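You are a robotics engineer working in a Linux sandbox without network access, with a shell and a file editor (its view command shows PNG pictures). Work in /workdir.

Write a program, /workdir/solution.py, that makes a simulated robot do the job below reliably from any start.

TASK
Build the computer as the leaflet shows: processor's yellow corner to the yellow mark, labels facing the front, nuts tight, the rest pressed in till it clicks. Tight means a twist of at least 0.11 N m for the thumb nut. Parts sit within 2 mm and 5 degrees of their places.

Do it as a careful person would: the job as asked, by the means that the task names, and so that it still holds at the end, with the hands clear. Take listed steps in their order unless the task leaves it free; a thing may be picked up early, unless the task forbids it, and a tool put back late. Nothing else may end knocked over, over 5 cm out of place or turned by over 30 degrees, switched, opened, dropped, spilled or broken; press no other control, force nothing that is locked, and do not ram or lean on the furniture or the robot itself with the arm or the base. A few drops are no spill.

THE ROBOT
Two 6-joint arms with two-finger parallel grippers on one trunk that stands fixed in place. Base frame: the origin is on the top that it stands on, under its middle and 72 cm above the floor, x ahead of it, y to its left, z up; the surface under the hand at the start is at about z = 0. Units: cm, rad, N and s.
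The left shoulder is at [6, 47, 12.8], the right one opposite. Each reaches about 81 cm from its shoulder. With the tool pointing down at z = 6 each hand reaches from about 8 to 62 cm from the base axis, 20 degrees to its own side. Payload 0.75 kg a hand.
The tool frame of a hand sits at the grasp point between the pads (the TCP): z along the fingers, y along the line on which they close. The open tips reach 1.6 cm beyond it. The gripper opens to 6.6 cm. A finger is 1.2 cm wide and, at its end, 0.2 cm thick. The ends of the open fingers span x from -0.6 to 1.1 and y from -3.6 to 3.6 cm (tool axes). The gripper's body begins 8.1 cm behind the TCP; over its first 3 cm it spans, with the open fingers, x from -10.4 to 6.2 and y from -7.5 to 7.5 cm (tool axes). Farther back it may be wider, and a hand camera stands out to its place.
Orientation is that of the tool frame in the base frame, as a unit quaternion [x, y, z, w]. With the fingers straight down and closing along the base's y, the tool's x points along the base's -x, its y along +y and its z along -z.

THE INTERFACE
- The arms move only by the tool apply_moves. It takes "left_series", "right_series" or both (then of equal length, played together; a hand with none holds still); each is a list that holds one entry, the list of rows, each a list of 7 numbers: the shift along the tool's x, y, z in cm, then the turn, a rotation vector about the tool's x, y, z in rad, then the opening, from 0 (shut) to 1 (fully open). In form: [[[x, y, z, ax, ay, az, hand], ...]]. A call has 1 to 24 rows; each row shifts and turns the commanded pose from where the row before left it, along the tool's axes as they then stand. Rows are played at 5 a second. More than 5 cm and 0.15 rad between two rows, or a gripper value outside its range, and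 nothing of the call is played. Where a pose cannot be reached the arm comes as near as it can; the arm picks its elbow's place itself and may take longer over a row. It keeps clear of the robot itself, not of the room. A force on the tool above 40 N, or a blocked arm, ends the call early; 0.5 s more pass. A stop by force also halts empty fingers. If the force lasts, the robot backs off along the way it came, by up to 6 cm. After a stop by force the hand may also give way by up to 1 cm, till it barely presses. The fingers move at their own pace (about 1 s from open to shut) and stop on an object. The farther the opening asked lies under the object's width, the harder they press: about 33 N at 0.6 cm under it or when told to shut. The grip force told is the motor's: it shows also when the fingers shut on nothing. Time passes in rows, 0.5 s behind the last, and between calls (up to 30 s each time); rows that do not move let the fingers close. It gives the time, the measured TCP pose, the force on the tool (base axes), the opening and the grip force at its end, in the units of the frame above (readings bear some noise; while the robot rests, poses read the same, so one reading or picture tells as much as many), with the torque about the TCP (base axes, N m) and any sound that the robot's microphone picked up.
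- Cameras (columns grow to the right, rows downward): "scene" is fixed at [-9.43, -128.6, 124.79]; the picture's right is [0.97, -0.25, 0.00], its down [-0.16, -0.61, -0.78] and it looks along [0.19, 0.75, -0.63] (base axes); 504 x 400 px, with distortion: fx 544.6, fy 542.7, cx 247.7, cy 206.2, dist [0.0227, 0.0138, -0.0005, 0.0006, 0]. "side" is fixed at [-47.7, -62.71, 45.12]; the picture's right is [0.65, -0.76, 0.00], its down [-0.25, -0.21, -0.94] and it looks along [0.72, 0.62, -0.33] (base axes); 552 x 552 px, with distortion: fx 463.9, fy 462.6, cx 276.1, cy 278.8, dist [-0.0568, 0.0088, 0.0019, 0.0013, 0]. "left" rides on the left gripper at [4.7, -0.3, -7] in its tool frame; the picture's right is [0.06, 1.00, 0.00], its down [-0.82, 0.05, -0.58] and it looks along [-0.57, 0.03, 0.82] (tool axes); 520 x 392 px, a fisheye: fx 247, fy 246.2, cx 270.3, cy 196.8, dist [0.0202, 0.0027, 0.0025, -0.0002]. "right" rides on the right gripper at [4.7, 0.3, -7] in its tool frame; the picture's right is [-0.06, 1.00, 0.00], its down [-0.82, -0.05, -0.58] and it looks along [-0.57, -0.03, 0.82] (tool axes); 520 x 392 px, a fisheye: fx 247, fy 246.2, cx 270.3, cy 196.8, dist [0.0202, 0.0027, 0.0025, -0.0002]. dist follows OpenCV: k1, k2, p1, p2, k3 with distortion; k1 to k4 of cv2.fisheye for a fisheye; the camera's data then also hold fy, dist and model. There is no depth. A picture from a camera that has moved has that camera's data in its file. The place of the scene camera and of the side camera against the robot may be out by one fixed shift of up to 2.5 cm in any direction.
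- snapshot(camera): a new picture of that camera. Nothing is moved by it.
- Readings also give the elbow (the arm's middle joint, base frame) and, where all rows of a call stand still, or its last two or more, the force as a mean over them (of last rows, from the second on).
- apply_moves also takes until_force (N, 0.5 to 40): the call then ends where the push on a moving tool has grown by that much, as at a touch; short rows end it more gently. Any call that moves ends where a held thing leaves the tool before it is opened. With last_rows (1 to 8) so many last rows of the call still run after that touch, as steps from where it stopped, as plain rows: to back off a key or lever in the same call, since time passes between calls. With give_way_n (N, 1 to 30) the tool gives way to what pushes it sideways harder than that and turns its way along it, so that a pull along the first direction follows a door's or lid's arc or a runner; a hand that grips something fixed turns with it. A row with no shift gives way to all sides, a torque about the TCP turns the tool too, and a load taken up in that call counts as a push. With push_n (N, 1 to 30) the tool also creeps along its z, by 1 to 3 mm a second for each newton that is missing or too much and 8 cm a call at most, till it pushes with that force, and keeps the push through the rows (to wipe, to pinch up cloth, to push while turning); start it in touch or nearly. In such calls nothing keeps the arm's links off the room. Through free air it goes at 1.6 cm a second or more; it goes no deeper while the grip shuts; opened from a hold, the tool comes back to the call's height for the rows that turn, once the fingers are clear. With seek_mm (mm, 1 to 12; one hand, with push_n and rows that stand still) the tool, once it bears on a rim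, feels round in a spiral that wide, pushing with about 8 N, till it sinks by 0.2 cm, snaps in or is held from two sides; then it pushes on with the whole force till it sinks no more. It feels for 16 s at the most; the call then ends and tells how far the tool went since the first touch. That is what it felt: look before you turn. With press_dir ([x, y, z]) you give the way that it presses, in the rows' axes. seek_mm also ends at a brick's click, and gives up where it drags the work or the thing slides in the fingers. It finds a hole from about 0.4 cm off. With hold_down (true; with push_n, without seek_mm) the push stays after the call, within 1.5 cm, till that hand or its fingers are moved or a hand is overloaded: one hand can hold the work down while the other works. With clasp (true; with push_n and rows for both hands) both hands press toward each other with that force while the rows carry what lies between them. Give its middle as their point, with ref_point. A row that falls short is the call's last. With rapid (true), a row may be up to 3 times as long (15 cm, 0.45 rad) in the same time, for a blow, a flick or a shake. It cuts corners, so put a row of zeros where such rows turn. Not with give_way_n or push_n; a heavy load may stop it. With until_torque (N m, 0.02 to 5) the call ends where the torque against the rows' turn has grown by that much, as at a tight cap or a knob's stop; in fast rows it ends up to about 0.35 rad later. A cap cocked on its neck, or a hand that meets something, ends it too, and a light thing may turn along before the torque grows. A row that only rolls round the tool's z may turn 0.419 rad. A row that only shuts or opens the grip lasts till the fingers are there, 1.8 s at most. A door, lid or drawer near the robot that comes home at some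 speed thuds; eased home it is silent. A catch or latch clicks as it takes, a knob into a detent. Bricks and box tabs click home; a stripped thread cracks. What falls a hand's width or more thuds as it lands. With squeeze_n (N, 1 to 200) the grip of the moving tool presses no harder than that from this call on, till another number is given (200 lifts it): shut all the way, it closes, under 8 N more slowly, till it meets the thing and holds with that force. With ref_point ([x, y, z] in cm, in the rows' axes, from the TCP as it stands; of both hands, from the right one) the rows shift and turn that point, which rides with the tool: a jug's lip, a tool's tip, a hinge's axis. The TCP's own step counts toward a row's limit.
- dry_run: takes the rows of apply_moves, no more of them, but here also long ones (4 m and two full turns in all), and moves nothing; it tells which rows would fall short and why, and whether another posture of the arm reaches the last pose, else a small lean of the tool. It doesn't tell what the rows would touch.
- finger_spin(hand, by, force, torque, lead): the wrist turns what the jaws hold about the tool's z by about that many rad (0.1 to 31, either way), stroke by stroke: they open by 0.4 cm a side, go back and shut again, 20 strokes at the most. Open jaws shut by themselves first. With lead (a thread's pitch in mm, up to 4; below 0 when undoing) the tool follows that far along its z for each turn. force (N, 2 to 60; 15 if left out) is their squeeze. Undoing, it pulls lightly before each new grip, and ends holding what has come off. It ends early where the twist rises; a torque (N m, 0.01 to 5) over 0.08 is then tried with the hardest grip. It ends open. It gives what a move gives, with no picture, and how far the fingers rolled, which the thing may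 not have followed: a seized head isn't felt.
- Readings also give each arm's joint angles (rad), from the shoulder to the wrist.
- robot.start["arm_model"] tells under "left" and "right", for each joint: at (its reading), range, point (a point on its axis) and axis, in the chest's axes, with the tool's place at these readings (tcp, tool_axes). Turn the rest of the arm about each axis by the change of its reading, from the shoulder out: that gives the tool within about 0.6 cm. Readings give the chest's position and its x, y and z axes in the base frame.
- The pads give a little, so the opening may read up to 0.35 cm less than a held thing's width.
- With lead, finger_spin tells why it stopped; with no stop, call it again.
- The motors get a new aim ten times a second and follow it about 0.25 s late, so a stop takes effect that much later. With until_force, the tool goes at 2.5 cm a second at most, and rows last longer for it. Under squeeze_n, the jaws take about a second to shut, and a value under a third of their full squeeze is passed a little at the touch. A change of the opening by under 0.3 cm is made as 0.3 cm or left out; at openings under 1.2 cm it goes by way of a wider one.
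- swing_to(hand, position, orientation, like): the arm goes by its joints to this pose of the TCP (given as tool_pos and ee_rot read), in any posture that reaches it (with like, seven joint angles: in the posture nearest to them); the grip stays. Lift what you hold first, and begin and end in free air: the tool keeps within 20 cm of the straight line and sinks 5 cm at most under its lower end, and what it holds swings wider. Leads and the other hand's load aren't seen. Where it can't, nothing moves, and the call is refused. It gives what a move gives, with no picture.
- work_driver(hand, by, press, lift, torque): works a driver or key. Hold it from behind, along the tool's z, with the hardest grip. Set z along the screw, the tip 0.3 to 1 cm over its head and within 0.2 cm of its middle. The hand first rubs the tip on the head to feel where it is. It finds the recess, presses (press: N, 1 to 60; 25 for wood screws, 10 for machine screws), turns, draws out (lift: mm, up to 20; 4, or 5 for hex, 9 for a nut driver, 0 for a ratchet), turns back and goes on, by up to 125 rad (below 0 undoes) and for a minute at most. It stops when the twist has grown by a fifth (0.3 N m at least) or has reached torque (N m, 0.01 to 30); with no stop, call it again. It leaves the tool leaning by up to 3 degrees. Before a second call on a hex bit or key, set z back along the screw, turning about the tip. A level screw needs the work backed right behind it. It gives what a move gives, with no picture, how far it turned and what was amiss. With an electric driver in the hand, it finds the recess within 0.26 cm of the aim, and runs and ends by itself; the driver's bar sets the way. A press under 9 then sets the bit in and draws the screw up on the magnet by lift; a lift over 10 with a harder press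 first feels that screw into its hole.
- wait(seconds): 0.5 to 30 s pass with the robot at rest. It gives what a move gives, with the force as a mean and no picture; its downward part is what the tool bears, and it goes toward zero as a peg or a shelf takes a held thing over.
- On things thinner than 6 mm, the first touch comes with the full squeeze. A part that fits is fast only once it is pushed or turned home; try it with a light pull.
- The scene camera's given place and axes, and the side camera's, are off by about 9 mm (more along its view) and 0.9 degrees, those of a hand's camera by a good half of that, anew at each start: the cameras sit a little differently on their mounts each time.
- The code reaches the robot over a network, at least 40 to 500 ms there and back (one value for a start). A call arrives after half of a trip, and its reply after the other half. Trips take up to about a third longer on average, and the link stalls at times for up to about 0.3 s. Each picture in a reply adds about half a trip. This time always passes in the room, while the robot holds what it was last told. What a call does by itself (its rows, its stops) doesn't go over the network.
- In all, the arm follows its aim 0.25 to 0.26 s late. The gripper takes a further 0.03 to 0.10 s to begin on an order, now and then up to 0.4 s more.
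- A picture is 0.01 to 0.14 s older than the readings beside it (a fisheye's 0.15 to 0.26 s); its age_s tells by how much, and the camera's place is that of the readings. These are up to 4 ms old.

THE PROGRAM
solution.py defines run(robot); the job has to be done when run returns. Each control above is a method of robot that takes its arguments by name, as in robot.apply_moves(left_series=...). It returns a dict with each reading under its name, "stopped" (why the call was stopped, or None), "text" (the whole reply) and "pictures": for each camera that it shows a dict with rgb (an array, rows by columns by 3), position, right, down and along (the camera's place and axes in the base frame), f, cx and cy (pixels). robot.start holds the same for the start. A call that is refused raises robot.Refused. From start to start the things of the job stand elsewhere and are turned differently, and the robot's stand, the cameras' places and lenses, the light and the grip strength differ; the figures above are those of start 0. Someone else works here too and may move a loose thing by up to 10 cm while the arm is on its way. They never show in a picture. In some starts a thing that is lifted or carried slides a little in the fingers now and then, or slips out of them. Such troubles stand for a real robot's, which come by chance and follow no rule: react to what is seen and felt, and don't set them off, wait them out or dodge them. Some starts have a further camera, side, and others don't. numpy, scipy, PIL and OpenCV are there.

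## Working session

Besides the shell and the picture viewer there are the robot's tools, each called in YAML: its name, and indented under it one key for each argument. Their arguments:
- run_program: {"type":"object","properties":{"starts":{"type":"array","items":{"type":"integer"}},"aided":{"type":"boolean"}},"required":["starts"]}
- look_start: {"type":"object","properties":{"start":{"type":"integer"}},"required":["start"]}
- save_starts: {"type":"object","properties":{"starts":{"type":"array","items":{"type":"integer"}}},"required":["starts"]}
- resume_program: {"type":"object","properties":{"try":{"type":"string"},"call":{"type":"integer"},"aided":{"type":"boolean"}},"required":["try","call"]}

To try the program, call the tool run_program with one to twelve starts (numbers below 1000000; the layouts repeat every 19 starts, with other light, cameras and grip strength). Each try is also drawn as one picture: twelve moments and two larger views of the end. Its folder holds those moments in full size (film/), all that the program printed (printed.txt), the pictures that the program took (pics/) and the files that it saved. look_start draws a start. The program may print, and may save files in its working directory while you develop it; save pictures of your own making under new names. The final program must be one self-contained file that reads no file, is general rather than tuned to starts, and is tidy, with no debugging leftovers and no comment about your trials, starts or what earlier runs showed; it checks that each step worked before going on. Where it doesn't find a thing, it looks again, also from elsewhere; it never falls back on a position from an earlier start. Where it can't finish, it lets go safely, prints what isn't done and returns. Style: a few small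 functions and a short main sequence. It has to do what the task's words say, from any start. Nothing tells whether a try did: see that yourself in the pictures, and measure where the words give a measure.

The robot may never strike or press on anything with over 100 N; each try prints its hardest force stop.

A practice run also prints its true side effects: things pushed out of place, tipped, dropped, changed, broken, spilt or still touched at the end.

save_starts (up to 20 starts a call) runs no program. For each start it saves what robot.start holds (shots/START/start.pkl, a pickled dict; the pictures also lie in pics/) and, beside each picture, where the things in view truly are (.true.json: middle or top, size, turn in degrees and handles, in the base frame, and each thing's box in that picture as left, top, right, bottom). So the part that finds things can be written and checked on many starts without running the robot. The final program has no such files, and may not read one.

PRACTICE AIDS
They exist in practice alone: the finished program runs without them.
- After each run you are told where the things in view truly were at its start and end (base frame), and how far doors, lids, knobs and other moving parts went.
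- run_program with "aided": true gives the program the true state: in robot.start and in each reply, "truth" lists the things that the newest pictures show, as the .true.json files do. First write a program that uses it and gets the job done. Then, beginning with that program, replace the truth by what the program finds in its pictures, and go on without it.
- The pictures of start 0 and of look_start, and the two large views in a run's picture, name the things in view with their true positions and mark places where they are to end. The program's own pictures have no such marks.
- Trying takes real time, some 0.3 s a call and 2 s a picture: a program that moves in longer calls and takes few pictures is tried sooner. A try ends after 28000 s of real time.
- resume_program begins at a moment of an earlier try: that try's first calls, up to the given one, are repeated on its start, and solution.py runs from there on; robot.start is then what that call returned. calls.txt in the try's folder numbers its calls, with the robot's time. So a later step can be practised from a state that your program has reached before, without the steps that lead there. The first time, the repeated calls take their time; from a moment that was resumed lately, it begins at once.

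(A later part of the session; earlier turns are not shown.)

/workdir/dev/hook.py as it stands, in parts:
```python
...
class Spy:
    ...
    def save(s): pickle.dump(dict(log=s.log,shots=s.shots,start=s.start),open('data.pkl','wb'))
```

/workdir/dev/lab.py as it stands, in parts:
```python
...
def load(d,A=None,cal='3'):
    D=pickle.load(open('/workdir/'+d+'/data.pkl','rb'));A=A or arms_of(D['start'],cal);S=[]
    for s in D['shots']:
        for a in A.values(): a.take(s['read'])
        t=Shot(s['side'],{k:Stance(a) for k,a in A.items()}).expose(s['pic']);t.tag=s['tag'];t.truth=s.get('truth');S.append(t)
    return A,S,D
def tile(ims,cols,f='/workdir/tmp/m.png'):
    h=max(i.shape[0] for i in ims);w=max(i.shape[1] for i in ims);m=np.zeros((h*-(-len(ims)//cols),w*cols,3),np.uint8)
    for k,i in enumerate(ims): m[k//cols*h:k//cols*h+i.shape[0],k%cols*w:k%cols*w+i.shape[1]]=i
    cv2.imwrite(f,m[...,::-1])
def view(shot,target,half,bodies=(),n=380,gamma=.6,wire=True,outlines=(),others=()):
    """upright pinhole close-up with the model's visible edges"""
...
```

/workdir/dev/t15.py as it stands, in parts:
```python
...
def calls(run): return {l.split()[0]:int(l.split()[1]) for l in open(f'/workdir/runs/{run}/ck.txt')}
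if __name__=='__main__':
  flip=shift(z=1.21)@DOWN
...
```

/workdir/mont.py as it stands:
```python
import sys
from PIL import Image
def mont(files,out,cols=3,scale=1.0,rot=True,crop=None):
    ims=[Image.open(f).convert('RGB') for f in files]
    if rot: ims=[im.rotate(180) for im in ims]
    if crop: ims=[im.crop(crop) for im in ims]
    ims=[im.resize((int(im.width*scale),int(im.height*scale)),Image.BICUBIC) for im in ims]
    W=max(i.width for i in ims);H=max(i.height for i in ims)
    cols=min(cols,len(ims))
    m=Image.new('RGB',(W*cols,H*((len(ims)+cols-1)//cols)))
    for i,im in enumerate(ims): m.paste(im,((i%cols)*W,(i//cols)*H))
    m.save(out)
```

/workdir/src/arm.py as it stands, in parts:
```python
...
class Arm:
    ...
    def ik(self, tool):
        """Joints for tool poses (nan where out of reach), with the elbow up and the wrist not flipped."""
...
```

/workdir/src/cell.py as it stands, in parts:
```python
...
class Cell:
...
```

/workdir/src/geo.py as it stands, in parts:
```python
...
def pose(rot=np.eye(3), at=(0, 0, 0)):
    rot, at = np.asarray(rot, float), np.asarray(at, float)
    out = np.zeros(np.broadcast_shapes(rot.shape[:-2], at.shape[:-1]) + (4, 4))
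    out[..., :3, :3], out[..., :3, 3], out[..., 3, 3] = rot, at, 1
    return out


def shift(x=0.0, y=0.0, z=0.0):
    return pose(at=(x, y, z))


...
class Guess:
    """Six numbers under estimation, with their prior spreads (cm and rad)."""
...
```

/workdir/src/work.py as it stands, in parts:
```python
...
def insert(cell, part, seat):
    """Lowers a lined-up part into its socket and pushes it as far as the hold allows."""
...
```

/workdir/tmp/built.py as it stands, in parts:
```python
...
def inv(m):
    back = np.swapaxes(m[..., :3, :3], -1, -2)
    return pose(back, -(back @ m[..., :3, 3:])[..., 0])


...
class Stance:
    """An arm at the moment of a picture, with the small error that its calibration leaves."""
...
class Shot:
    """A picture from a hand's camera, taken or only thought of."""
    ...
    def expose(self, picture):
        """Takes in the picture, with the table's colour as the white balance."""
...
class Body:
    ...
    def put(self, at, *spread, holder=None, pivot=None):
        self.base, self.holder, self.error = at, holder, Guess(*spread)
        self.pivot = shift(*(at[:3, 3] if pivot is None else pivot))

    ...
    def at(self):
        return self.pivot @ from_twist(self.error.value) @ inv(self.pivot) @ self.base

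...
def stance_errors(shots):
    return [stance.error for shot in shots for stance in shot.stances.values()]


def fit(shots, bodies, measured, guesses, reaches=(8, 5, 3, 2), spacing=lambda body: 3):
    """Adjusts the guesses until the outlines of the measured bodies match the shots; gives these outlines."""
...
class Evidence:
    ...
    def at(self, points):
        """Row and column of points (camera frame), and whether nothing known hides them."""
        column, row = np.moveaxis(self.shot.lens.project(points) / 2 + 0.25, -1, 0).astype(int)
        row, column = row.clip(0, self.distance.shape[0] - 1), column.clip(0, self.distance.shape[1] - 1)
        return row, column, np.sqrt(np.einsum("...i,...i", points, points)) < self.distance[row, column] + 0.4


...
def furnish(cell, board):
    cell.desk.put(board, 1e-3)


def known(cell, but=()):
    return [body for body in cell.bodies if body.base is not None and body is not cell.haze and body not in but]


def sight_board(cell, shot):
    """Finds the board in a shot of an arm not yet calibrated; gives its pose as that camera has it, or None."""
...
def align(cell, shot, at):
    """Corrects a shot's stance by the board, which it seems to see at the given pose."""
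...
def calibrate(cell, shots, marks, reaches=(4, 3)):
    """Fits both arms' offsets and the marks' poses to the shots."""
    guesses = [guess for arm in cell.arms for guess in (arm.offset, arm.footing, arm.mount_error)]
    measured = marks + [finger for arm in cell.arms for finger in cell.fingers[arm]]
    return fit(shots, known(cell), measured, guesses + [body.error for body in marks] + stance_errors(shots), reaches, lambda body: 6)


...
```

View /workdir/tmp/m.png

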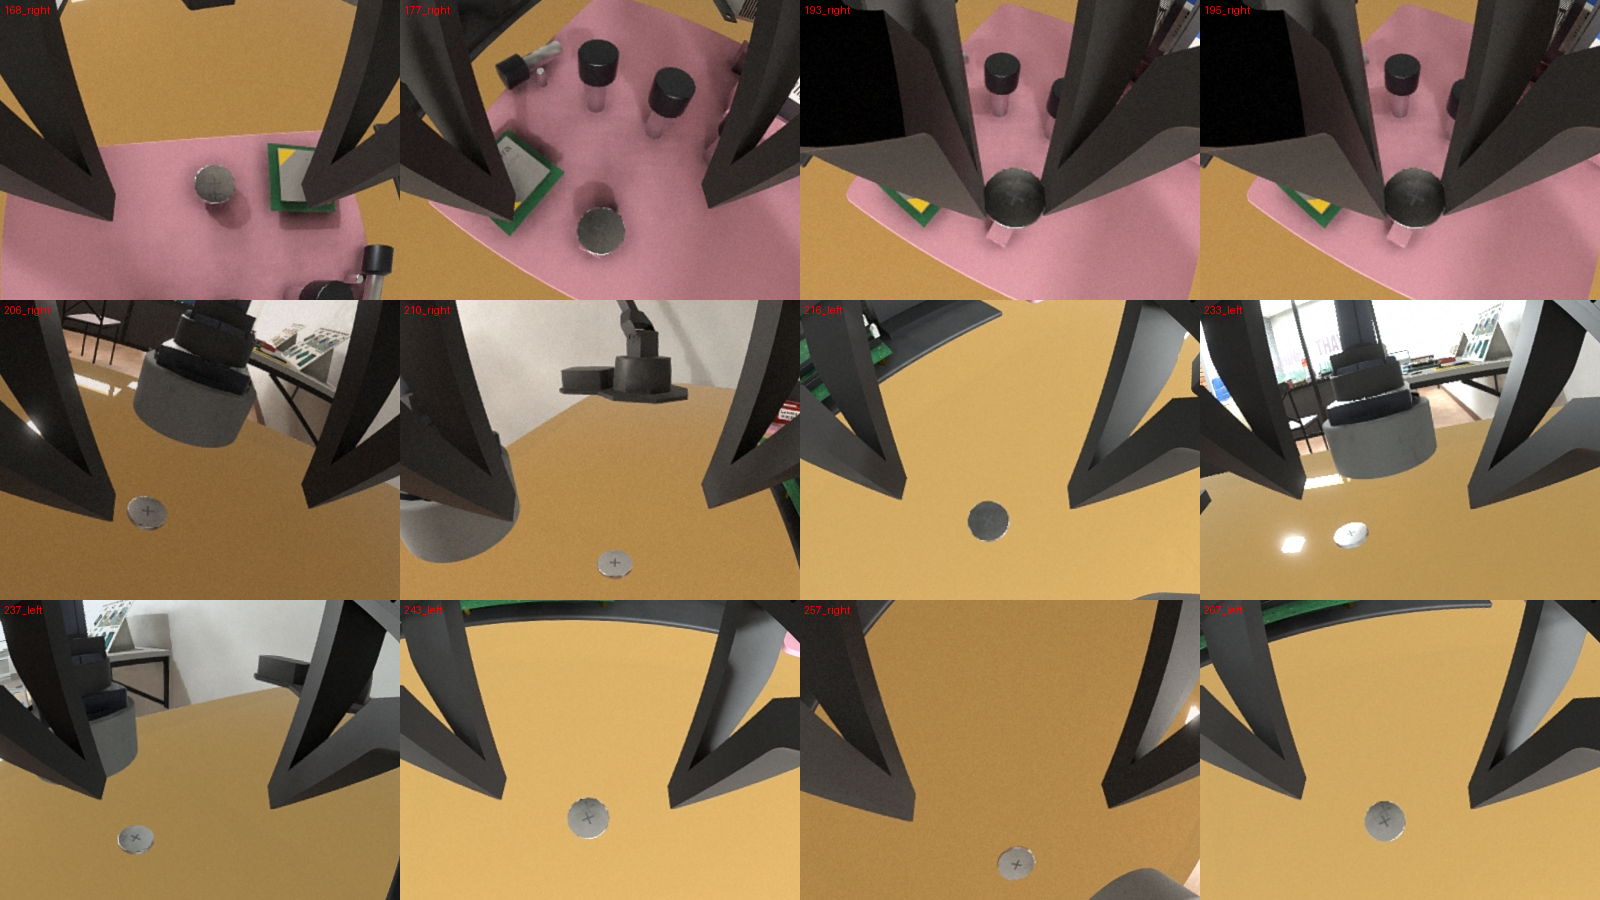

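```bash
cd /workdir; grep -h '^!!' runs/04[0-6]*/log.txt | sed 's/\[.*//' | sort | uniq -c | sort -rn | head -20; cat src/world.py; grep -n "STAND\|DESK" -A3 src/model.py | cut -c1-220; cat dev/hook.py dev/lg.sh
```

```text
     28 !! no way to hold the coin cell 
     13 !! the beeper was not found 
     12 !! no way to hold the beeper 
     11 !! the thumb nut was not found 
      9 !! the right hand was held up 
      9 !! no place for the right hand to go 
      6 !! the thumb nut could not be made out 
      5 !! the thumb nut did not go in 
      5 !! the left hand was held up 
      5 !! no way to get at the thumb nut 
      4 !! no free way for the right arm 
      3 !! the thumb nut was missed 
      3 !! no way to hold the thumb nut 
      2 !! the heat sink did not go in 
      1 !! the right arm was stopped: stopped in row 6 (right hand): the force on the tool passed its limit at 56 N (the readings are from after the stop); the commanded pose is now the measured one 
      1 !! the right arm was stopped: stopped in row 17 (right hand): the force on the tool passed its limit at 48 N (the readings are from after the stop); the commanded pose is now the measured one 
      1 !! the right arm was stopped: stopped in row 17 (right hand): the force on the tool passed its limit at 45 N (the readings are from after the stop); the commanded pose is now the measured one 
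      1 !! the right arm was stopped: stopped in row 17 (right hand): the force on the tool passed its limit at 40 N (the readings are from after the stop); the commanded pose is now the measured one 
      1 !! the right arm was stopped: stopped in row 13 (right hand): the force on the tool passed its limit at 40 N (the readings are from after the stop); the commanded pose is now the measured one 
      1 !! the left arm was stopped: stopped in row 10 (left hand): the held thing left the tool; the commanded pose is now the measured one 
from model import *
from arm import *


# ---------------------------------------------------------------- the robot's own shape

def finger(sign):
    def section(z, x0, x1, y0, y1):
        return [(x, sign * y, z) for x in (x0, x1) for y in (y0, y1)]
    middle, knuckle = section(-2.5, -1.665, 1.645, 0.42, 2.01), section(-4.6, -2.9, 3.0, 0.55, 2.85)
    return Shape(Solid("black", section(1.61, -0.155, 0.84, 0, 0.15) + middle), Solid("unknown", middle + knuckle),
                 Solid("unknown", knuckle + section(-7.6, -2.9, 2.9, 0.55, 2.85)))


FINGERS = {sign: finger(sign) for sign in (1, -1)}
HAND = Shape(box("unknown", -2.5, 2.5, -7.5, 7.5, -12.5, -7.6), box("unknown", -10.5, -2.5, -2.4, 2.4, -14, -8.1),
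             box("unknown", 3.5, 6.3, -1.3, 1.3, -10.5, -7.05), box("unknown", -3.5, 3.5, -3.5, 3.5, -23, -13))
LINK = Shape(box("unknown", -3, 33, -3.3, 3.3, -3.3, 3.3))


def hand_shapes(tool, width):
    return [(FINGERS[sign], tool @ shift(y=sign * width / 2)) for sign in (1, -1)] + [(HAND, tool)]


def limbs(arm, q, width, tool):
    """Shapes and poses of an arm's fingers, hand and links."""
    _, points, axes = arm.frames(q)
    out = hand_shapes(tool, width)
    for i in (1, 2):
        along = unit(points[i + 1] - points[i])
        out.append((LINK, pose(np.c_[along, axes[i], np.cross(along, axes[i])], points[i])))
    return out


class Finger:
    def __init__(self, side, sign):
        self.side, self.sign, self.shape = side, sign, FINGERS[sign]

    def place(self, shot):
        stance = shot.stances[self.side]
        tool, links = stance.tool()
        return tool @ shift(y=self.sign * stance.width / 2), links


# ---------------------------------------------------------------- things

class Body:
    """A thing that lies in the base frame, or in the tool frame of the arm that holds it."""

    def __init__(self, name, shape):
        self.name, self.shape, self.base, self.holder = name, shape, None, None

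    def put(self, at, *spread, holder=None, pivot=None):
        self.base, self.holder, self.error = at, holder, Guess(*spread)
        self.pivot = shift(*(at[:3, 3] if pivot is None else pivot))

    @property
    def at(self):
        return self.pivot @ from_twist(self.error.value) @ inv(self.pivot) @ self.base

    def place(self, shot):
        frame, links = shot.stances[self.holder.side].tool() if self.holder else (np.eye(4), [])
        return frame @ self.at, links + [(self.error, adjoint(frame @ self.pivot))]


def staged(shot, bodies):
    """All that is known to be in the room at the time of a shot."""
    placed = [(body.shape, body.place(shot)[0]) for body in bodies if body.base is not None]
    for stance in shot.stances.values():
        placed += limbs(stance.arm, stance.read + stance.arm.offset.value, stance.width, stance.tool()[0])
    return placed


def stance_errors(shots):
    return [stance.error for shot in shots for stance in shot.stances.values()]


def fit(shots, bodies, measured, guesses, reaches=(8, 5, 3, 2), spacing=lambda body: 3):
    """Adjusts the guesses until the outlines of the measured bodies match the shots; gives these outlines."""
    for reach in reaches:
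        outlines = []
        for shot in shots:
            placed = staged(shot, bodies)
            outlines += [Outline(shot, body, placed, spacing(body)) for body in measured]
        outlines = [outline for outline in outlines if len(outline.marks)]
        for _ in range(2):
            solve(outlines, list(dict.fromkeys(guesses)), reach)
    return outlines


def hits(outlines, body=None):
    """For each expected edge point, whether it was found in its place."""
    return np.concatenate([np.abs(outline.found) < 1.2 for outline in outlines if body in (None, outline.body)] + [[False]])
49:DESK = Shape(box("table", -38.8, 41.2, -60, 60, -3, 0), box("backdrop", -60, 44, 60.5, 75, -3, 90), box("backdrop", 42, 55, -90, 75, -3, 90))
50-LEAFLET = Shape(*[solid.moved(turn(1, 30)) for solid in (box("white", 0, 0.2, -21.1, 21.1, 0, 30), box("backdrop", -0.02, 0.1, -20, 20, 1.2, 28.5))],
51-                prism("unknown", [(1.5, -22), (1.5, 22), (20, -22), (20, 22)], 0, 2))
52:STAND = Shape(*[prism("black", [(6 + 11.2 * np.cos(a), y + 11.2 * np.sin(a)) for a in np.radians(np.arange(22.5, 360, 45))], 0, 0.6) for y in (47, -47)],
53-              *[disc("unknown", 6, y, 16, 0, 17) for y in (47, -47)],
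54-              *[box("unknown", -15, 0, y - 6, y + 6, 0, 9) for y in (47, -47)],
55-              disc("unknown", 0, 0, 12, 0, 14), box("unknown", -15, 3, -3.5, 3.5, 0, 90))
import pickle, sys, time, os
sys.path.insert(0,'/workdir/src'); sys.path.insert(0,'/workdir/dev')
class Spy:
    """robot wrapper that logs all calls (development only)"""
    def __init__(s,robot): s._r=robot; s.start=robot.start; s.Refused=robot.Refused; s.log=[]; s.last=robot.start; s.shots=[]; s.tag=''; s.base=0
    def __getattr__(s,name):
        def f(**k):
            if len(s.log)>2600: raise RuntimeError('too many calls')
            r=getattr(s._r,name)(**k)
            lean={a:b for a,b in r.items() if a!='pictures'}
            if 't' in r: s.last=lean
            s.log.append((name,k,lean))
            for c,p in r.get('pictures',{}).items(): s.shots.append(dict(pic=p,side=c,tag=s.tag,read=s.last,truth=r.get('truth'),call=len(s.log)))
            return r
        return f
    def save(s): pickle.dump(dict(log=s.log,shots=s.shots,start=s.start),open('data.pkl','wb'))
#!/bin/bash
# usage: lg.sh run [from-pattern]
grep -v "carrier\|refined\|merits\|^@\|    held" /workdir/runs/$1/log.txt | sed -n "/${2:-.}/,\$p" | sed 's/  */ /g' | cut -c1-${3:-200}
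```

View /workdir/runs/048_start26/film.png

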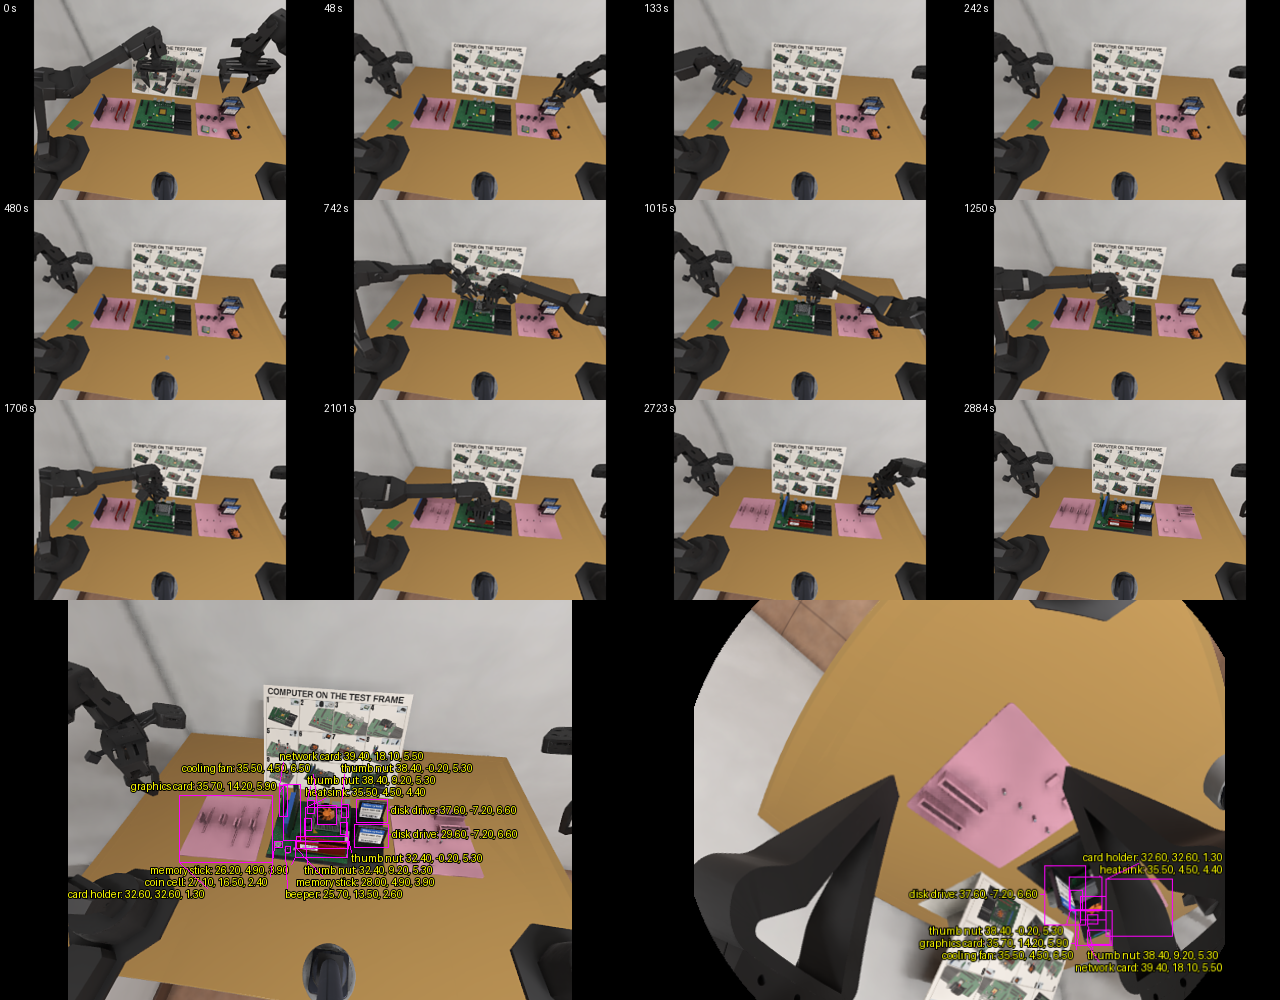

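```bash
cd /workdir/runs/048_start26; ls film; ls pics | grep png | tail -75 | sed 's/\.png//' | tr '\n' ' '; cd ..; for r in 046_start22 046_start23; do ls $r | grep -v '\.ck' | tr '\n' ' '; done
```

```text
00_0s.png
01_48s.png
02_133s.png
03_242s.png
04_480s.png
05_742s.png
06_1015s.png
07_1250s.png
08_1706s.png
09_2101s.png
10_2723s.png
11_2884s.png
306_left 307_right 317_left 330_right 335_right 340_right 355_right 359_right 365_right 376_right 378_right 383_left 384_right 391_left 392_right 404_left 407_left 413_right 416_right 421_right 431_right 436_left 437_right 443_left 444_right 461_left 464_left 470_right 473_right 478_right 489_right 491_right 496_left 497_right 506_left 507_right 514_left 515_right 520_left 521_right 535_right 621_right 625_right 631_right 643_right 645_right 650_left 651_right 659_left 660_right 672_left 762_right 766_right 772_right 785_right 787_right 793_left 794_right 799_left 800_right 815_right 900_right 904_right 910_right 921_right 923_right 935_right 939_right 945_left 960_left 965_left 966_right 971_left 972_right 985_left calls.txt ck.txt data.pkl film film.png log.txt pics printed.txt solution.py calls.txt ck.txt data.pkl film film.png log.txt pics printed.txt solution.py 
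```

```bash
cd /workdir/runs/048_start26; ls pics | grep png | sed 's/\.png//' | sort -n | awk -F_ '$1>1230' | tr '\n' ' '; python - <<'E'
from PIL import Image, ImageDraw
import glob,os
F=sorted(glob.glob('pics/*.png'),key=lambda f:int(os.path.basename(f).split('_')[0]))
F=[f for f in F if 1280<int(os.path.basename(f).split('_')[0])<1460][:24]
W,H=330,250
im=Image.new('RGB',(5*W,5*H))
for i,f in enumerate(F):
    p=Image.open(f).rotate(180).crop((60,40,460,340)).resize((W,H));ImageDraw.Draw(p).text((4,4),f[5:-4],fill='yellow');im.paste(p,(i%5*W,i//5*H))
e=Image.open('film/11_2884s.png');w,h=e.size
im.paste(e.crop((int(w*.38),int(h*.45),int(w*.68),int(h*.72))).resize((W,H),Image.BICUBIC),(4*W,4*H))
im.save('/workdir/tmp/m.png')
E
```

```text
1236_left 1237_right 1252_left 1253_right 1260_left 1280_left 1285_left 1291_left 1303_left 1306_left 1310_left 1319_left 1323_left 1327_left 1335_left 1338_left 1342_left 1349_left 1353_left 1359_left 1381_left 1393_left 1394_right 1405_left 1406_right 1410_left 1411_right 1421_left 1422_right 1440_left 1441_right 1449_left 1450_right 1455_left 1456_right 1464_left 1465_right 1472_left 1473_right 1481_left 1482_right 1486_left 1487_right 1491_left 1492_right 1507_left 1510_left 1515_left 1528_left 1530_left 1534_left 1535_right 1540_left 1541_right 1554_right 1557_right 1562_right 1575_right 1577_right 1582_left 1583_right 1589_left 1590_right 1597_left 1598_right 1619_right 1623_right 1628_right 1639_right 1641_right 1646_left 1647_right 1651_left 1652_right 
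```

View /workdir/tmp/m.png

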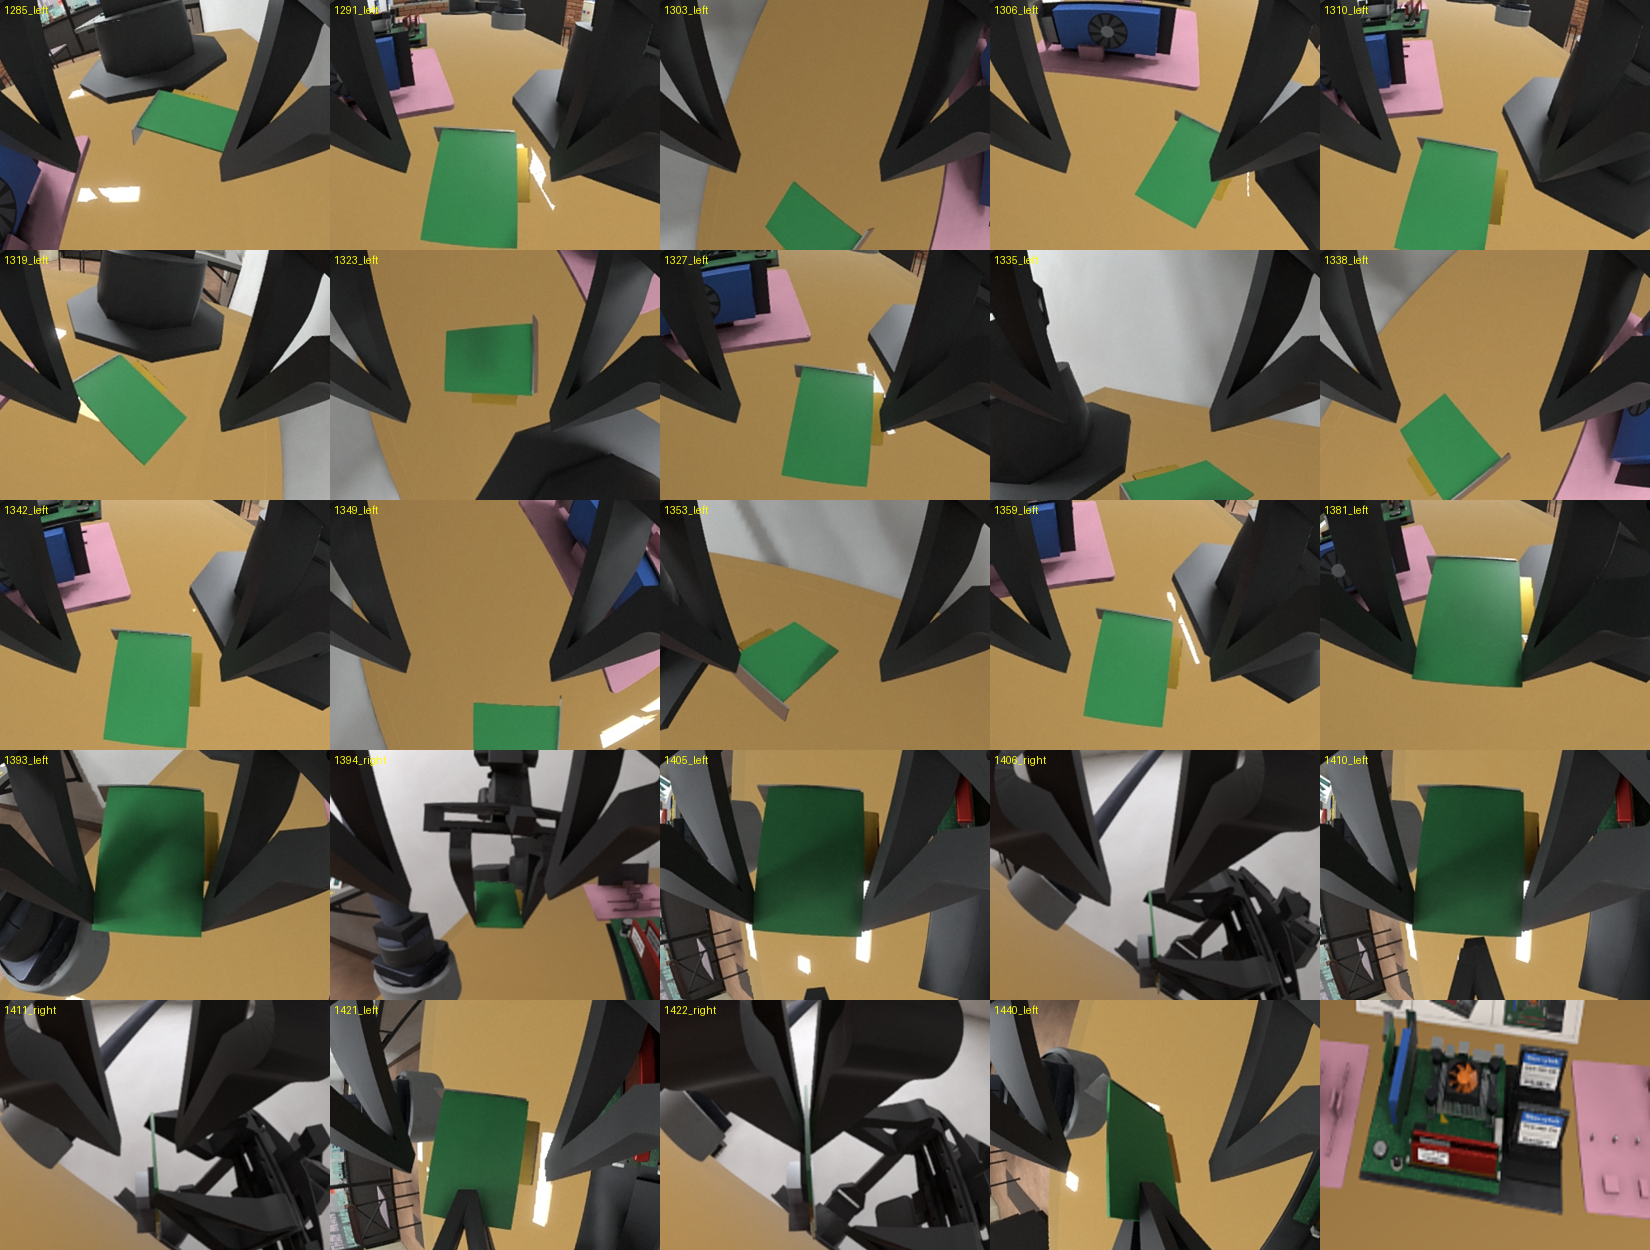

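```bash
cd /workdir/runs/048_start26; ls pics | grep png | sed 's/\.png//' | sort -n | awk -F_ '$1>1150 && $1<1240' | tr '\n' ' '; python - <<'E'
import sys;sys.path.insert(0,'/workdir')
from mont import mont
mont([f'pics/{n}.png' for n in '1236_left 1237_right 1252_left 1253_right 1482_right 1492_right 1541_right 1597_left 1651_left'.split()],'/workdir/tmp/m.png',3,1.0)
E
```

```text
1152_left 1153_right 1158_left 1159_right 1175_left 1176_right 1183_left 1201_left 1205_left 1210_left 1222_left 1224_left 1229_left 1230_right 1236_left 1237_right 
```

View /workdir/tmp/m.png

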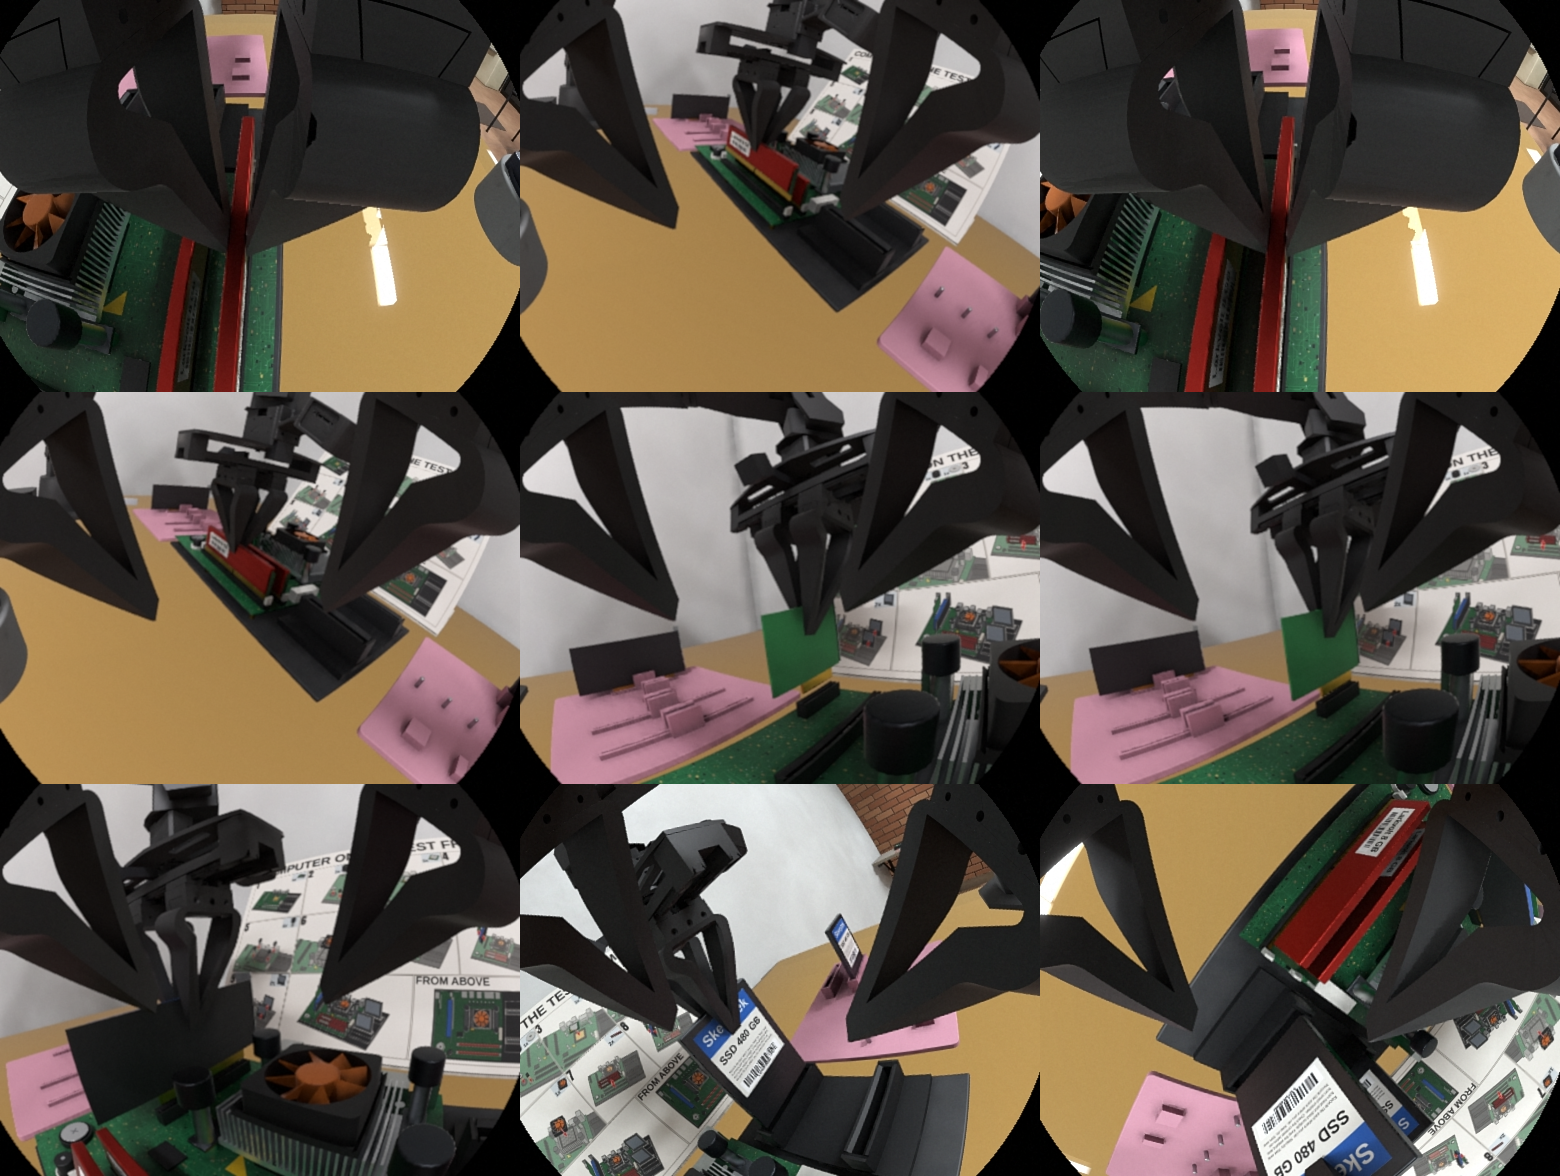

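```bash
cd /workdir/runs/048_start26; cat pics/1651_left.json | cut -c1-700; echo; cat /workdir/src/vision.py | sed -n 1,75p; cat /workdir/dev/lab.py | head -50; grep -n "^MEMORY" -A3 /workdir/src/model.py; grep -n "^BOARD" -A16 /workdir/src/model.py | cut -c1-200
```

```text
{"position": [19.94, -2.36, 16.27], "right": [-0.714, -0.5751, -0.3994], "down": [-0.4454, 0.8131, -0.3748], "along": [0.5403, -0.0897, -0.8367], "f": 247.0, "cx": 270.3, "cy": 196.8, "fy": 246.2, "dist": [0.0202, 0.0027, 0.0025, -0.0002], "model": "fisheye", "age_s": 0.179}

from solid import *


# ---------------------------------------------------------------- pictures

def tone(rgb):
    """Log brightness and two tints."""
    return np.log(np.asarray(rgb, np.float32) + 15) @ np.float32([[1 / 3, 1, -0.5], [1 / 3, -1, -0.5], [1 / 3, 0, 1]])


LOOKS = np.float32([np.resize(looks, (3, 5)) for looks in MATERIALS.values()])
TONES, SPREADS = tone(LOOKS[..., :3]), LOOKS[..., [3, 4, 4]]
WIDTHS = np.log(SPREADS / SPREADS[0]).sum(-1) + np.log(np.float32([[len(looks)] for looks in MATERIALS.values()]))
WIDTHS[INDEX["table"], 1] += 2


def misfit(tones, material):
    """How unlikely the tones are for a material (negative log likelihood)."""
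    off = (((tones[..., None, :] - TONES[material]) / SPREADS[material]) ** 2).sum(-1)
    return (3 * np.log1p(off / 5) + WIDTHS[material]).min(-1)


CONTRAST = ~np.eye(len(INDEX), dtype=bool) & (np.arange(len(INDEX)) > 0)
for one, two in (("black", "metal"), ("black", "blades"), ("grey", "metal"), ("orange", "blades"), ("board", "green"),
                 *[("chrome", other) for other in ("black", "metal", "grey", "board")]):
    CONTRAST[INDEX[one], INDEX[two]] = CONTRAST[INDEX[two], INDEX[one]] = False


class Stance:
    """An arm at the moment of a picture, with the small error that its calibration leaves."""

    def __init__(self, arm, q=None):
        self.arm, self.error = arm, Guess(0.06, 0.003)
        self.read, self.width = (arm.read, arm.width) if q is None else (q - arm.offset.value, 6.6)

    def tool(self):
        """The tool's pose, and how each guess moves it."""
        tool, points, axes = self.arm.frames(self.read + self.arm.offset.value)
        links = [(self.arm.offset, np.r_[np.cross(points, axes).T, axes.T]),
                 (self.arm.footing, np.eye(6)), (self.error, adjoint(tool))]
        return tool @ from_twist(self.error.value), links


class Shot:
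    """A picture from a hand's camera, taken or only thought of."""

    def __init__(self, side, stances):
        self.side, self.stances, self.lens = side, stances, stances[side].arm.lens

    def expose(self, picture):
        """Takes in the picture, with the table's colour as the white balance."""
        arm, sample = self.stances[self.side].arm, picture["rgb"][::6, ::6].reshape(-1, 3)
        for tolerance in (0.25, 0.12):
            table = np.linalg.norm((tone(sample * arm.gain) - TONES[INDEX["table"], 0])[:, 1:], axis=1) < tolerance
            if table.mean() > 0.1:
                arm.gain = np.sqrt(arm.gain * LOOKS[INDEX["table"], 0, :3] / np.median(sample[table], 0)).astype(np.float32)
        self.rgb, self.glare = picture["rgb"] * arm.gain, picture["rgb"].min(-1) > 240
        return self

    def camera(self):
        arm = self.stances[self.side].arm
        tool, links = self.stances[self.side].tool()
        camera = tool @ arm.mount @ from_twist(arm.mount_error.value)
        return camera, links + [(arm.mount_error, adjoint(camera))]


def trace(placed, origin, rays):
    """Distance to, and material of, what the rays meet first among (shape, pose) pairs."""
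    distance, material = np.full(len(rays), np.inf), np.full(len(rays), INDEX["backdrop"])
    for shape, at in placed:
        far, solid = shape.cast((origin - at[:3, 3]) @ at[:3, :3], rays @ at[:3, :3])
        nearer = far < distance
        distance[nearer], material[nearer] = far[nearer], shape.materials[solid[nearer]]
    return distance, material

"""offline tools: load logged shots as Shot objects, overlays, geometry refinement"""
import sys;sys.path.insert(0,'/workdir/dev')
from hook import *
from space import *
import os
CAL3=dict(left=([-0.82,-0.05,-0.13,2.7,0.42,0.],[0.24,-0.07,0.28,*np.radians([0.24,0.34,-0.16])]),right=([-1.17,0.14,-0.39,1.08,2.39,-0.71],[0.2,-0.07,-0.18,*np.radians([-0.28,0.94,-1.14])]))
def arms_of(start,cal=None):
    class F: pass
    F.start=start;A={s:Arm(F,s) for s in('left','right')}
    if cal=='3':
        if os.path.exists('/workdir/dev/cal3.pkl'):
            c=pickle.load(open('/workdir/dev/cal3.pkl','rb'))
            for s,a in A.items(): a.offset.value,a.mount,a.mount_error.value,a.footing.value=(list(c[s])+[np.zeros(6)])[:4]
        else:
            for s,a in A.items(): a.offset.value=np.radians(CAL3[s][0])*a.signs;a.mount_error.value=np.array(CAL3[s][1])
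    return A
def load(d,A=None,cal='3'):
    D=pickle.load(open('/workdir/'+d+'/data.pkl','rb'));A=A or arms_of(D['start'],cal);S=[]
    for s in D['shots']:
        for a in A.values(): a.take(s['read'])
        t=Shot(s['side'],{k:Stance(a) for k,a in A.items()}).expose(s['pic']);t.tag=s['tag'];t.truth=s.get('truth');S.append(t)
    return A,S,D
def tile(ims,cols,f='/workdir/tmp/m.png'):
    h=max(i.shape[0] for i in ims);w=max(i.shape[1] for i in ims);m=np.zeros((h*-(-len(ims)//cols),w*cols,3),np.uint8)
    for k,i in enumerate(ims): m[k//cols*h:k//cols*h+i.shape[0],k%cols*w:k%cols*w+i.shape[1]]=i
    cv2.imwrite(f,m[...,::-1])
def view(shot,target,half,bodies=(),n=380,gamma=.6,wire=True,outlines=(),others=()):
    """upright pinhole close-up with the model's visible edges"""
    C=shot.camera()[0];target=np.array(target,float);d=target-C[:3,3];r=np.linalg.norm(d);d/=r;u=unit(np.cross(d,Z+[1e-3,0,0]));v=np.cross(d,u)
    i,j=np.meshgrid(*[np.linspace(-half,half,n)]*2);P=target+i[...,None]*u+j[...,None]*v
    im=cv2.remap(shot.rgb,shot.lens.project(carry(inv(C),P)),None,cv2.INTER_CUBIC);im=np.ascontiguousarray((255*(np.clip(im,0,255)/255.)**gamma).astype(np.uint8))
    def dots(W,col,rad=0):
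        q=W-C[:3,3];ok=q@d>.1;q=q[ok];xy=(np.c_[q@u,q@v]*r/(q@d)[:,None]+half)/(2*half)*(n-1)
        for x,y in np.round(xy).astype(int):
            if 0<=x<n and 0<=y<n: cv2.circle(im,(int(x),int(y)),rad,col,-1)
    if wire:
        placed=[(b.shape,b.place(shot)[0]) for b in [*bodies,*others] if getattr(b,'base',0) is not None]
        for b in bodies:
            if getattr(b,'base',0) is None: continue
            W=[]
            for s in b.shape.solids:
                for (p,q),nn in s.edges:
                    if nn[0]@nn[1]<.9: W.append(np.linspace(p,q,int(np.linalg.norm(p-q)/(half*2/n*5))+2))
            W=carry(b.place(shot)[0],np.concatenate(W));q=W-C[:3,3];far=np.linalg.norm(q,axis=1)
            dots(W[trace(placed,C[:3,3],q/far[:,None])[0]>far-.03],(255,0,255))
    for o in outlines:
        if o.shot is shot:
            f=o.measure(3);p,a=o.in_camera();ok=np.isfinite(f)
            dots(carry(C,p[~ok]),(255,0,0),1);dots(carry(C,(p+a*f[:,None]*np.linalg.norm(p,axis=1)[:,None]/shot.lens.focus)[ok]),(0,255,255),1)
    cv2.putText(im,f"az{np.degrees(np.arctan2(-d[1],-d[0])):.0f} el{np.degrees(np.arcsin(-d[2])):.0f} r{r:.0f}",(2,12),0,.45,(255,255,0),1);return im
35:MEMORY = Shape(block("board", 0, 0, 0.13, 13.36, 0.52, 3.13), block("gold", 0, 0, 0.14, 13.36, 0, 0.52),
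36-               block("red", 0, 0, 0.57, 12.64, 0.55, 3.42), box("white", -0.3, 0, 1.42, 5.32, 1.27, 2.92))
37-GRAPHICS = Shape(box("black", -7.3, 7.21, -0.08, 0.08, 0.78, 6.42), box("gold", -3.08, 5.43, -0.08, 0.08, 0.02, 0.78),
38-                 box("blue", -5.87, 5.04, 0.08, 1.5, 1.35, 6.17), box("metal", 7.21, 7.3, -0.15, 1.53, 0.92, 7.03),
7:BOARD = Shape(box("black", -10, 10, -15.5, 15.5, 0.4, PCB - 1.2), *[solid.moved(shift(z=PCB)) for solid in (
8-    box("board", -9.5, 9.5, -6.0, 15.0, -0.16, 0),
9-    block("black", 1.8, 0.7, 4.48, 4.52, 0, 0.35), block("gold", 1.8, 0.7, 3.35, 3.35, 0.3, 0.36),
10-    *[block("black", 1.8, y, 4.48, 0.35, 0.3, 0.5) for y in (-1.385, 2.785)],
11-    prism("yellow", [(-0.05, 4.04), (-1.52, 4.04), (-1.52, 2.56)], 0, 0.02),
12-    block("black", -2.88, 7.13, 1.4, 2.0, 0, 0.19), block("white", -2.2, -5.39, 3.6, 1.04, 0, 1.2),
13-    disc("black", -6.59, 12.74, 2.45, 0, 0.38), disc("white", -8.0, 9.73, 1.72, 0, 0.45), disc("unknown", -8.0, 9.73, 1.25, 0, 0.46),
14-    block("black", 3.22, 9.84, 9.16, 0.8, 0, 1.06), block("black", 6.42, 13.74, 4.05, 0.8, 0, 1.06),
15-    *[block("black", x, 1.11, 0.7, 14.0, 0, 0.55) for x in (-5.6, -7.8)],
16-    *[block("white", x, y, 0.57, 0.33, 0.6, 1.43) for x in (-5.6, -7.8) for y in (-5.82, 8.04)],
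17-    *[block("black", x, -11.0, 1.66, 8.0, -1.2, 1.78) for x in (-4, 4)],
18-    *[block("black", 5.72, 4.5 - 1.25 * i, 0.6, 0.8, 0, 0.32) for i in range(7)],
19-    *[disc("metal", 6.62, 4.5 - 1.25 * i, 0.66, 0, 0.8) for i in range(7)],
20-    *[block("metal", 8.62, y, 2.0, wide, 0, top) for y, wide, top in
21-      ((6.11, 1.8, 2.82), (3.8, 1.6, 1.62), (1.4, 1.6, 2.62), (-1.8, 3.2, 1.4), (-4.6, 1.6, 3.01))],
22-    *[disc("metal", x, y, wide, 0, top) for x, y in STUDS for wide, top in ((0.88, 1.13), (0.5, 2.2))])])
23-
```

```bash
cd /workdir/dev; cat > pj.py <<'E'
"""shots from a run's pics + json (built-file runs)"""
from lab import *
from work import *
import json,glob
from PIL import Image
np.set_printoptions(linewidth=250,suppress=True,precision=2)
def cell_for(run):
    start=pickle.load(open('/workdir/shots/7/start.pkl','rb'))
    for side in('left','right'):
        j=json.load(open(sorted(glob.glob(f'/workdir/runs/{run}/pics/*_{side}.json'))[0]));start['pictures'][side].update({k:j[k] for k in('f','fy','cx','cy','dist')})
    class F: pass
    F.start=start;return Cell(F)
def shot_of(cell,run,name,width=6.6):
    j=json.load(open(f'/workdir/runs/{run}/pics/{name}.json'));side=name.split('_')[1];arm=cell.arms[side=='right']
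    cam=pose(Rotation.from_matrix(np.array([j[k] for k in('right','down','along')]).T).as_matrix(),j['position'])
    arm.read=arm.ik(cam@inv(arm.mount));arm.width=width
    return Shot(side,{side:Stance(arm)}).expose(dict(rgb=np.array(Image.open(f'/workdir/runs/{run}/pics/{name}.png').convert('RGB'))))
def settle(cell,run,names,board):
    cell.board.put(board,1e-3);furnish(cell,board);S=[]
    for n in names:
        s=shot_of(cell,run,n);at=sight_board(cell,s)
        if at is not None and align(cell,s,at): S.append(s)
    calibrate(cell,S,[cell.board]);return S
if __name__=='__main__':
    run='048_start26';cell=cell_for(run)
    first=sorted((os.path.basename(f)[:-4] for f in glob.glob(f'/workdir/runs/{run}/pics/*.png')),key=lambda n:int(n.split('_')[0]))
    names=[n for n in first if 'right' in n][:5]+[n for n in first if 'left' in n][:5]
    S=settle(cell,run,names,shift(33.8,4));print(len(S));cell.board.put(shift(33.6,3.8),1e-3)
    for p in cell.parts[:11]: p.put(cell.board.at@p.seat,1e-3)
    ims=[]
    for n in '1183_left 1230_right 1260_left 1541_right 1582_left 1646_left 1651_left 1652_right'.split():
        s=shot_of(cell,run,n);s.stances[s.side].error=Guess(.3,.02)
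        fit([s],known(cell),[cell.board,cell.parts[3],cell.parts[8]],stance_errors([s]),(8,5,3,2))
        ims.append(view(s,(27,5,3.5),7.5,cell.parts[9:11],n=400,others=[cell.board]))
    tile(ims,4)
E
python pj.py
```

```text
Traceback (most recent call last):
  File "/workdir/dev/pj.py", line 28, in <module>
    S=settle(cell,run,names,shift(33.8,4));print(len(S));cell.board.put(shift(33.6,3.8),1e-3)
  File "/workdir/dev/pj.py", line 23, in settle
    calibrate(cell,S,[cell.board]);return S
    ~~~~~~~~~^^^^^^^^^^^^^^^^^^^^^
  File "/workdir/src/survey.py", line 37, in calibrate
    return fit(shots, known(cell), measured, guesses + [body.error for body in marks] + stance_errors(shots), reaches, lambda body: 6)
  File "/workdir/src/world.py", line 84, in fit
    outlines += [Outline(shot, body, placed, spacing(body)) for body in measured]
                 ~~~~~~~^^^^^^^^^^^^^^^^^^^^^^^^^^^^^^^^^^^
  File "/workdir/src/vision.py", line 84, in __init__
    shape, camera, at = body.shape, shot.camera()[0], body.place(shot)[0]
                                                      ~~~~~~~~~~^^^^^^
  File "/workdir/src/world.py", line 40, in place
    stance = shot.stances[self.side]
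             ~~~~~~~~~~~~^^^^^^^^^^^
KeyError: 'left'
```

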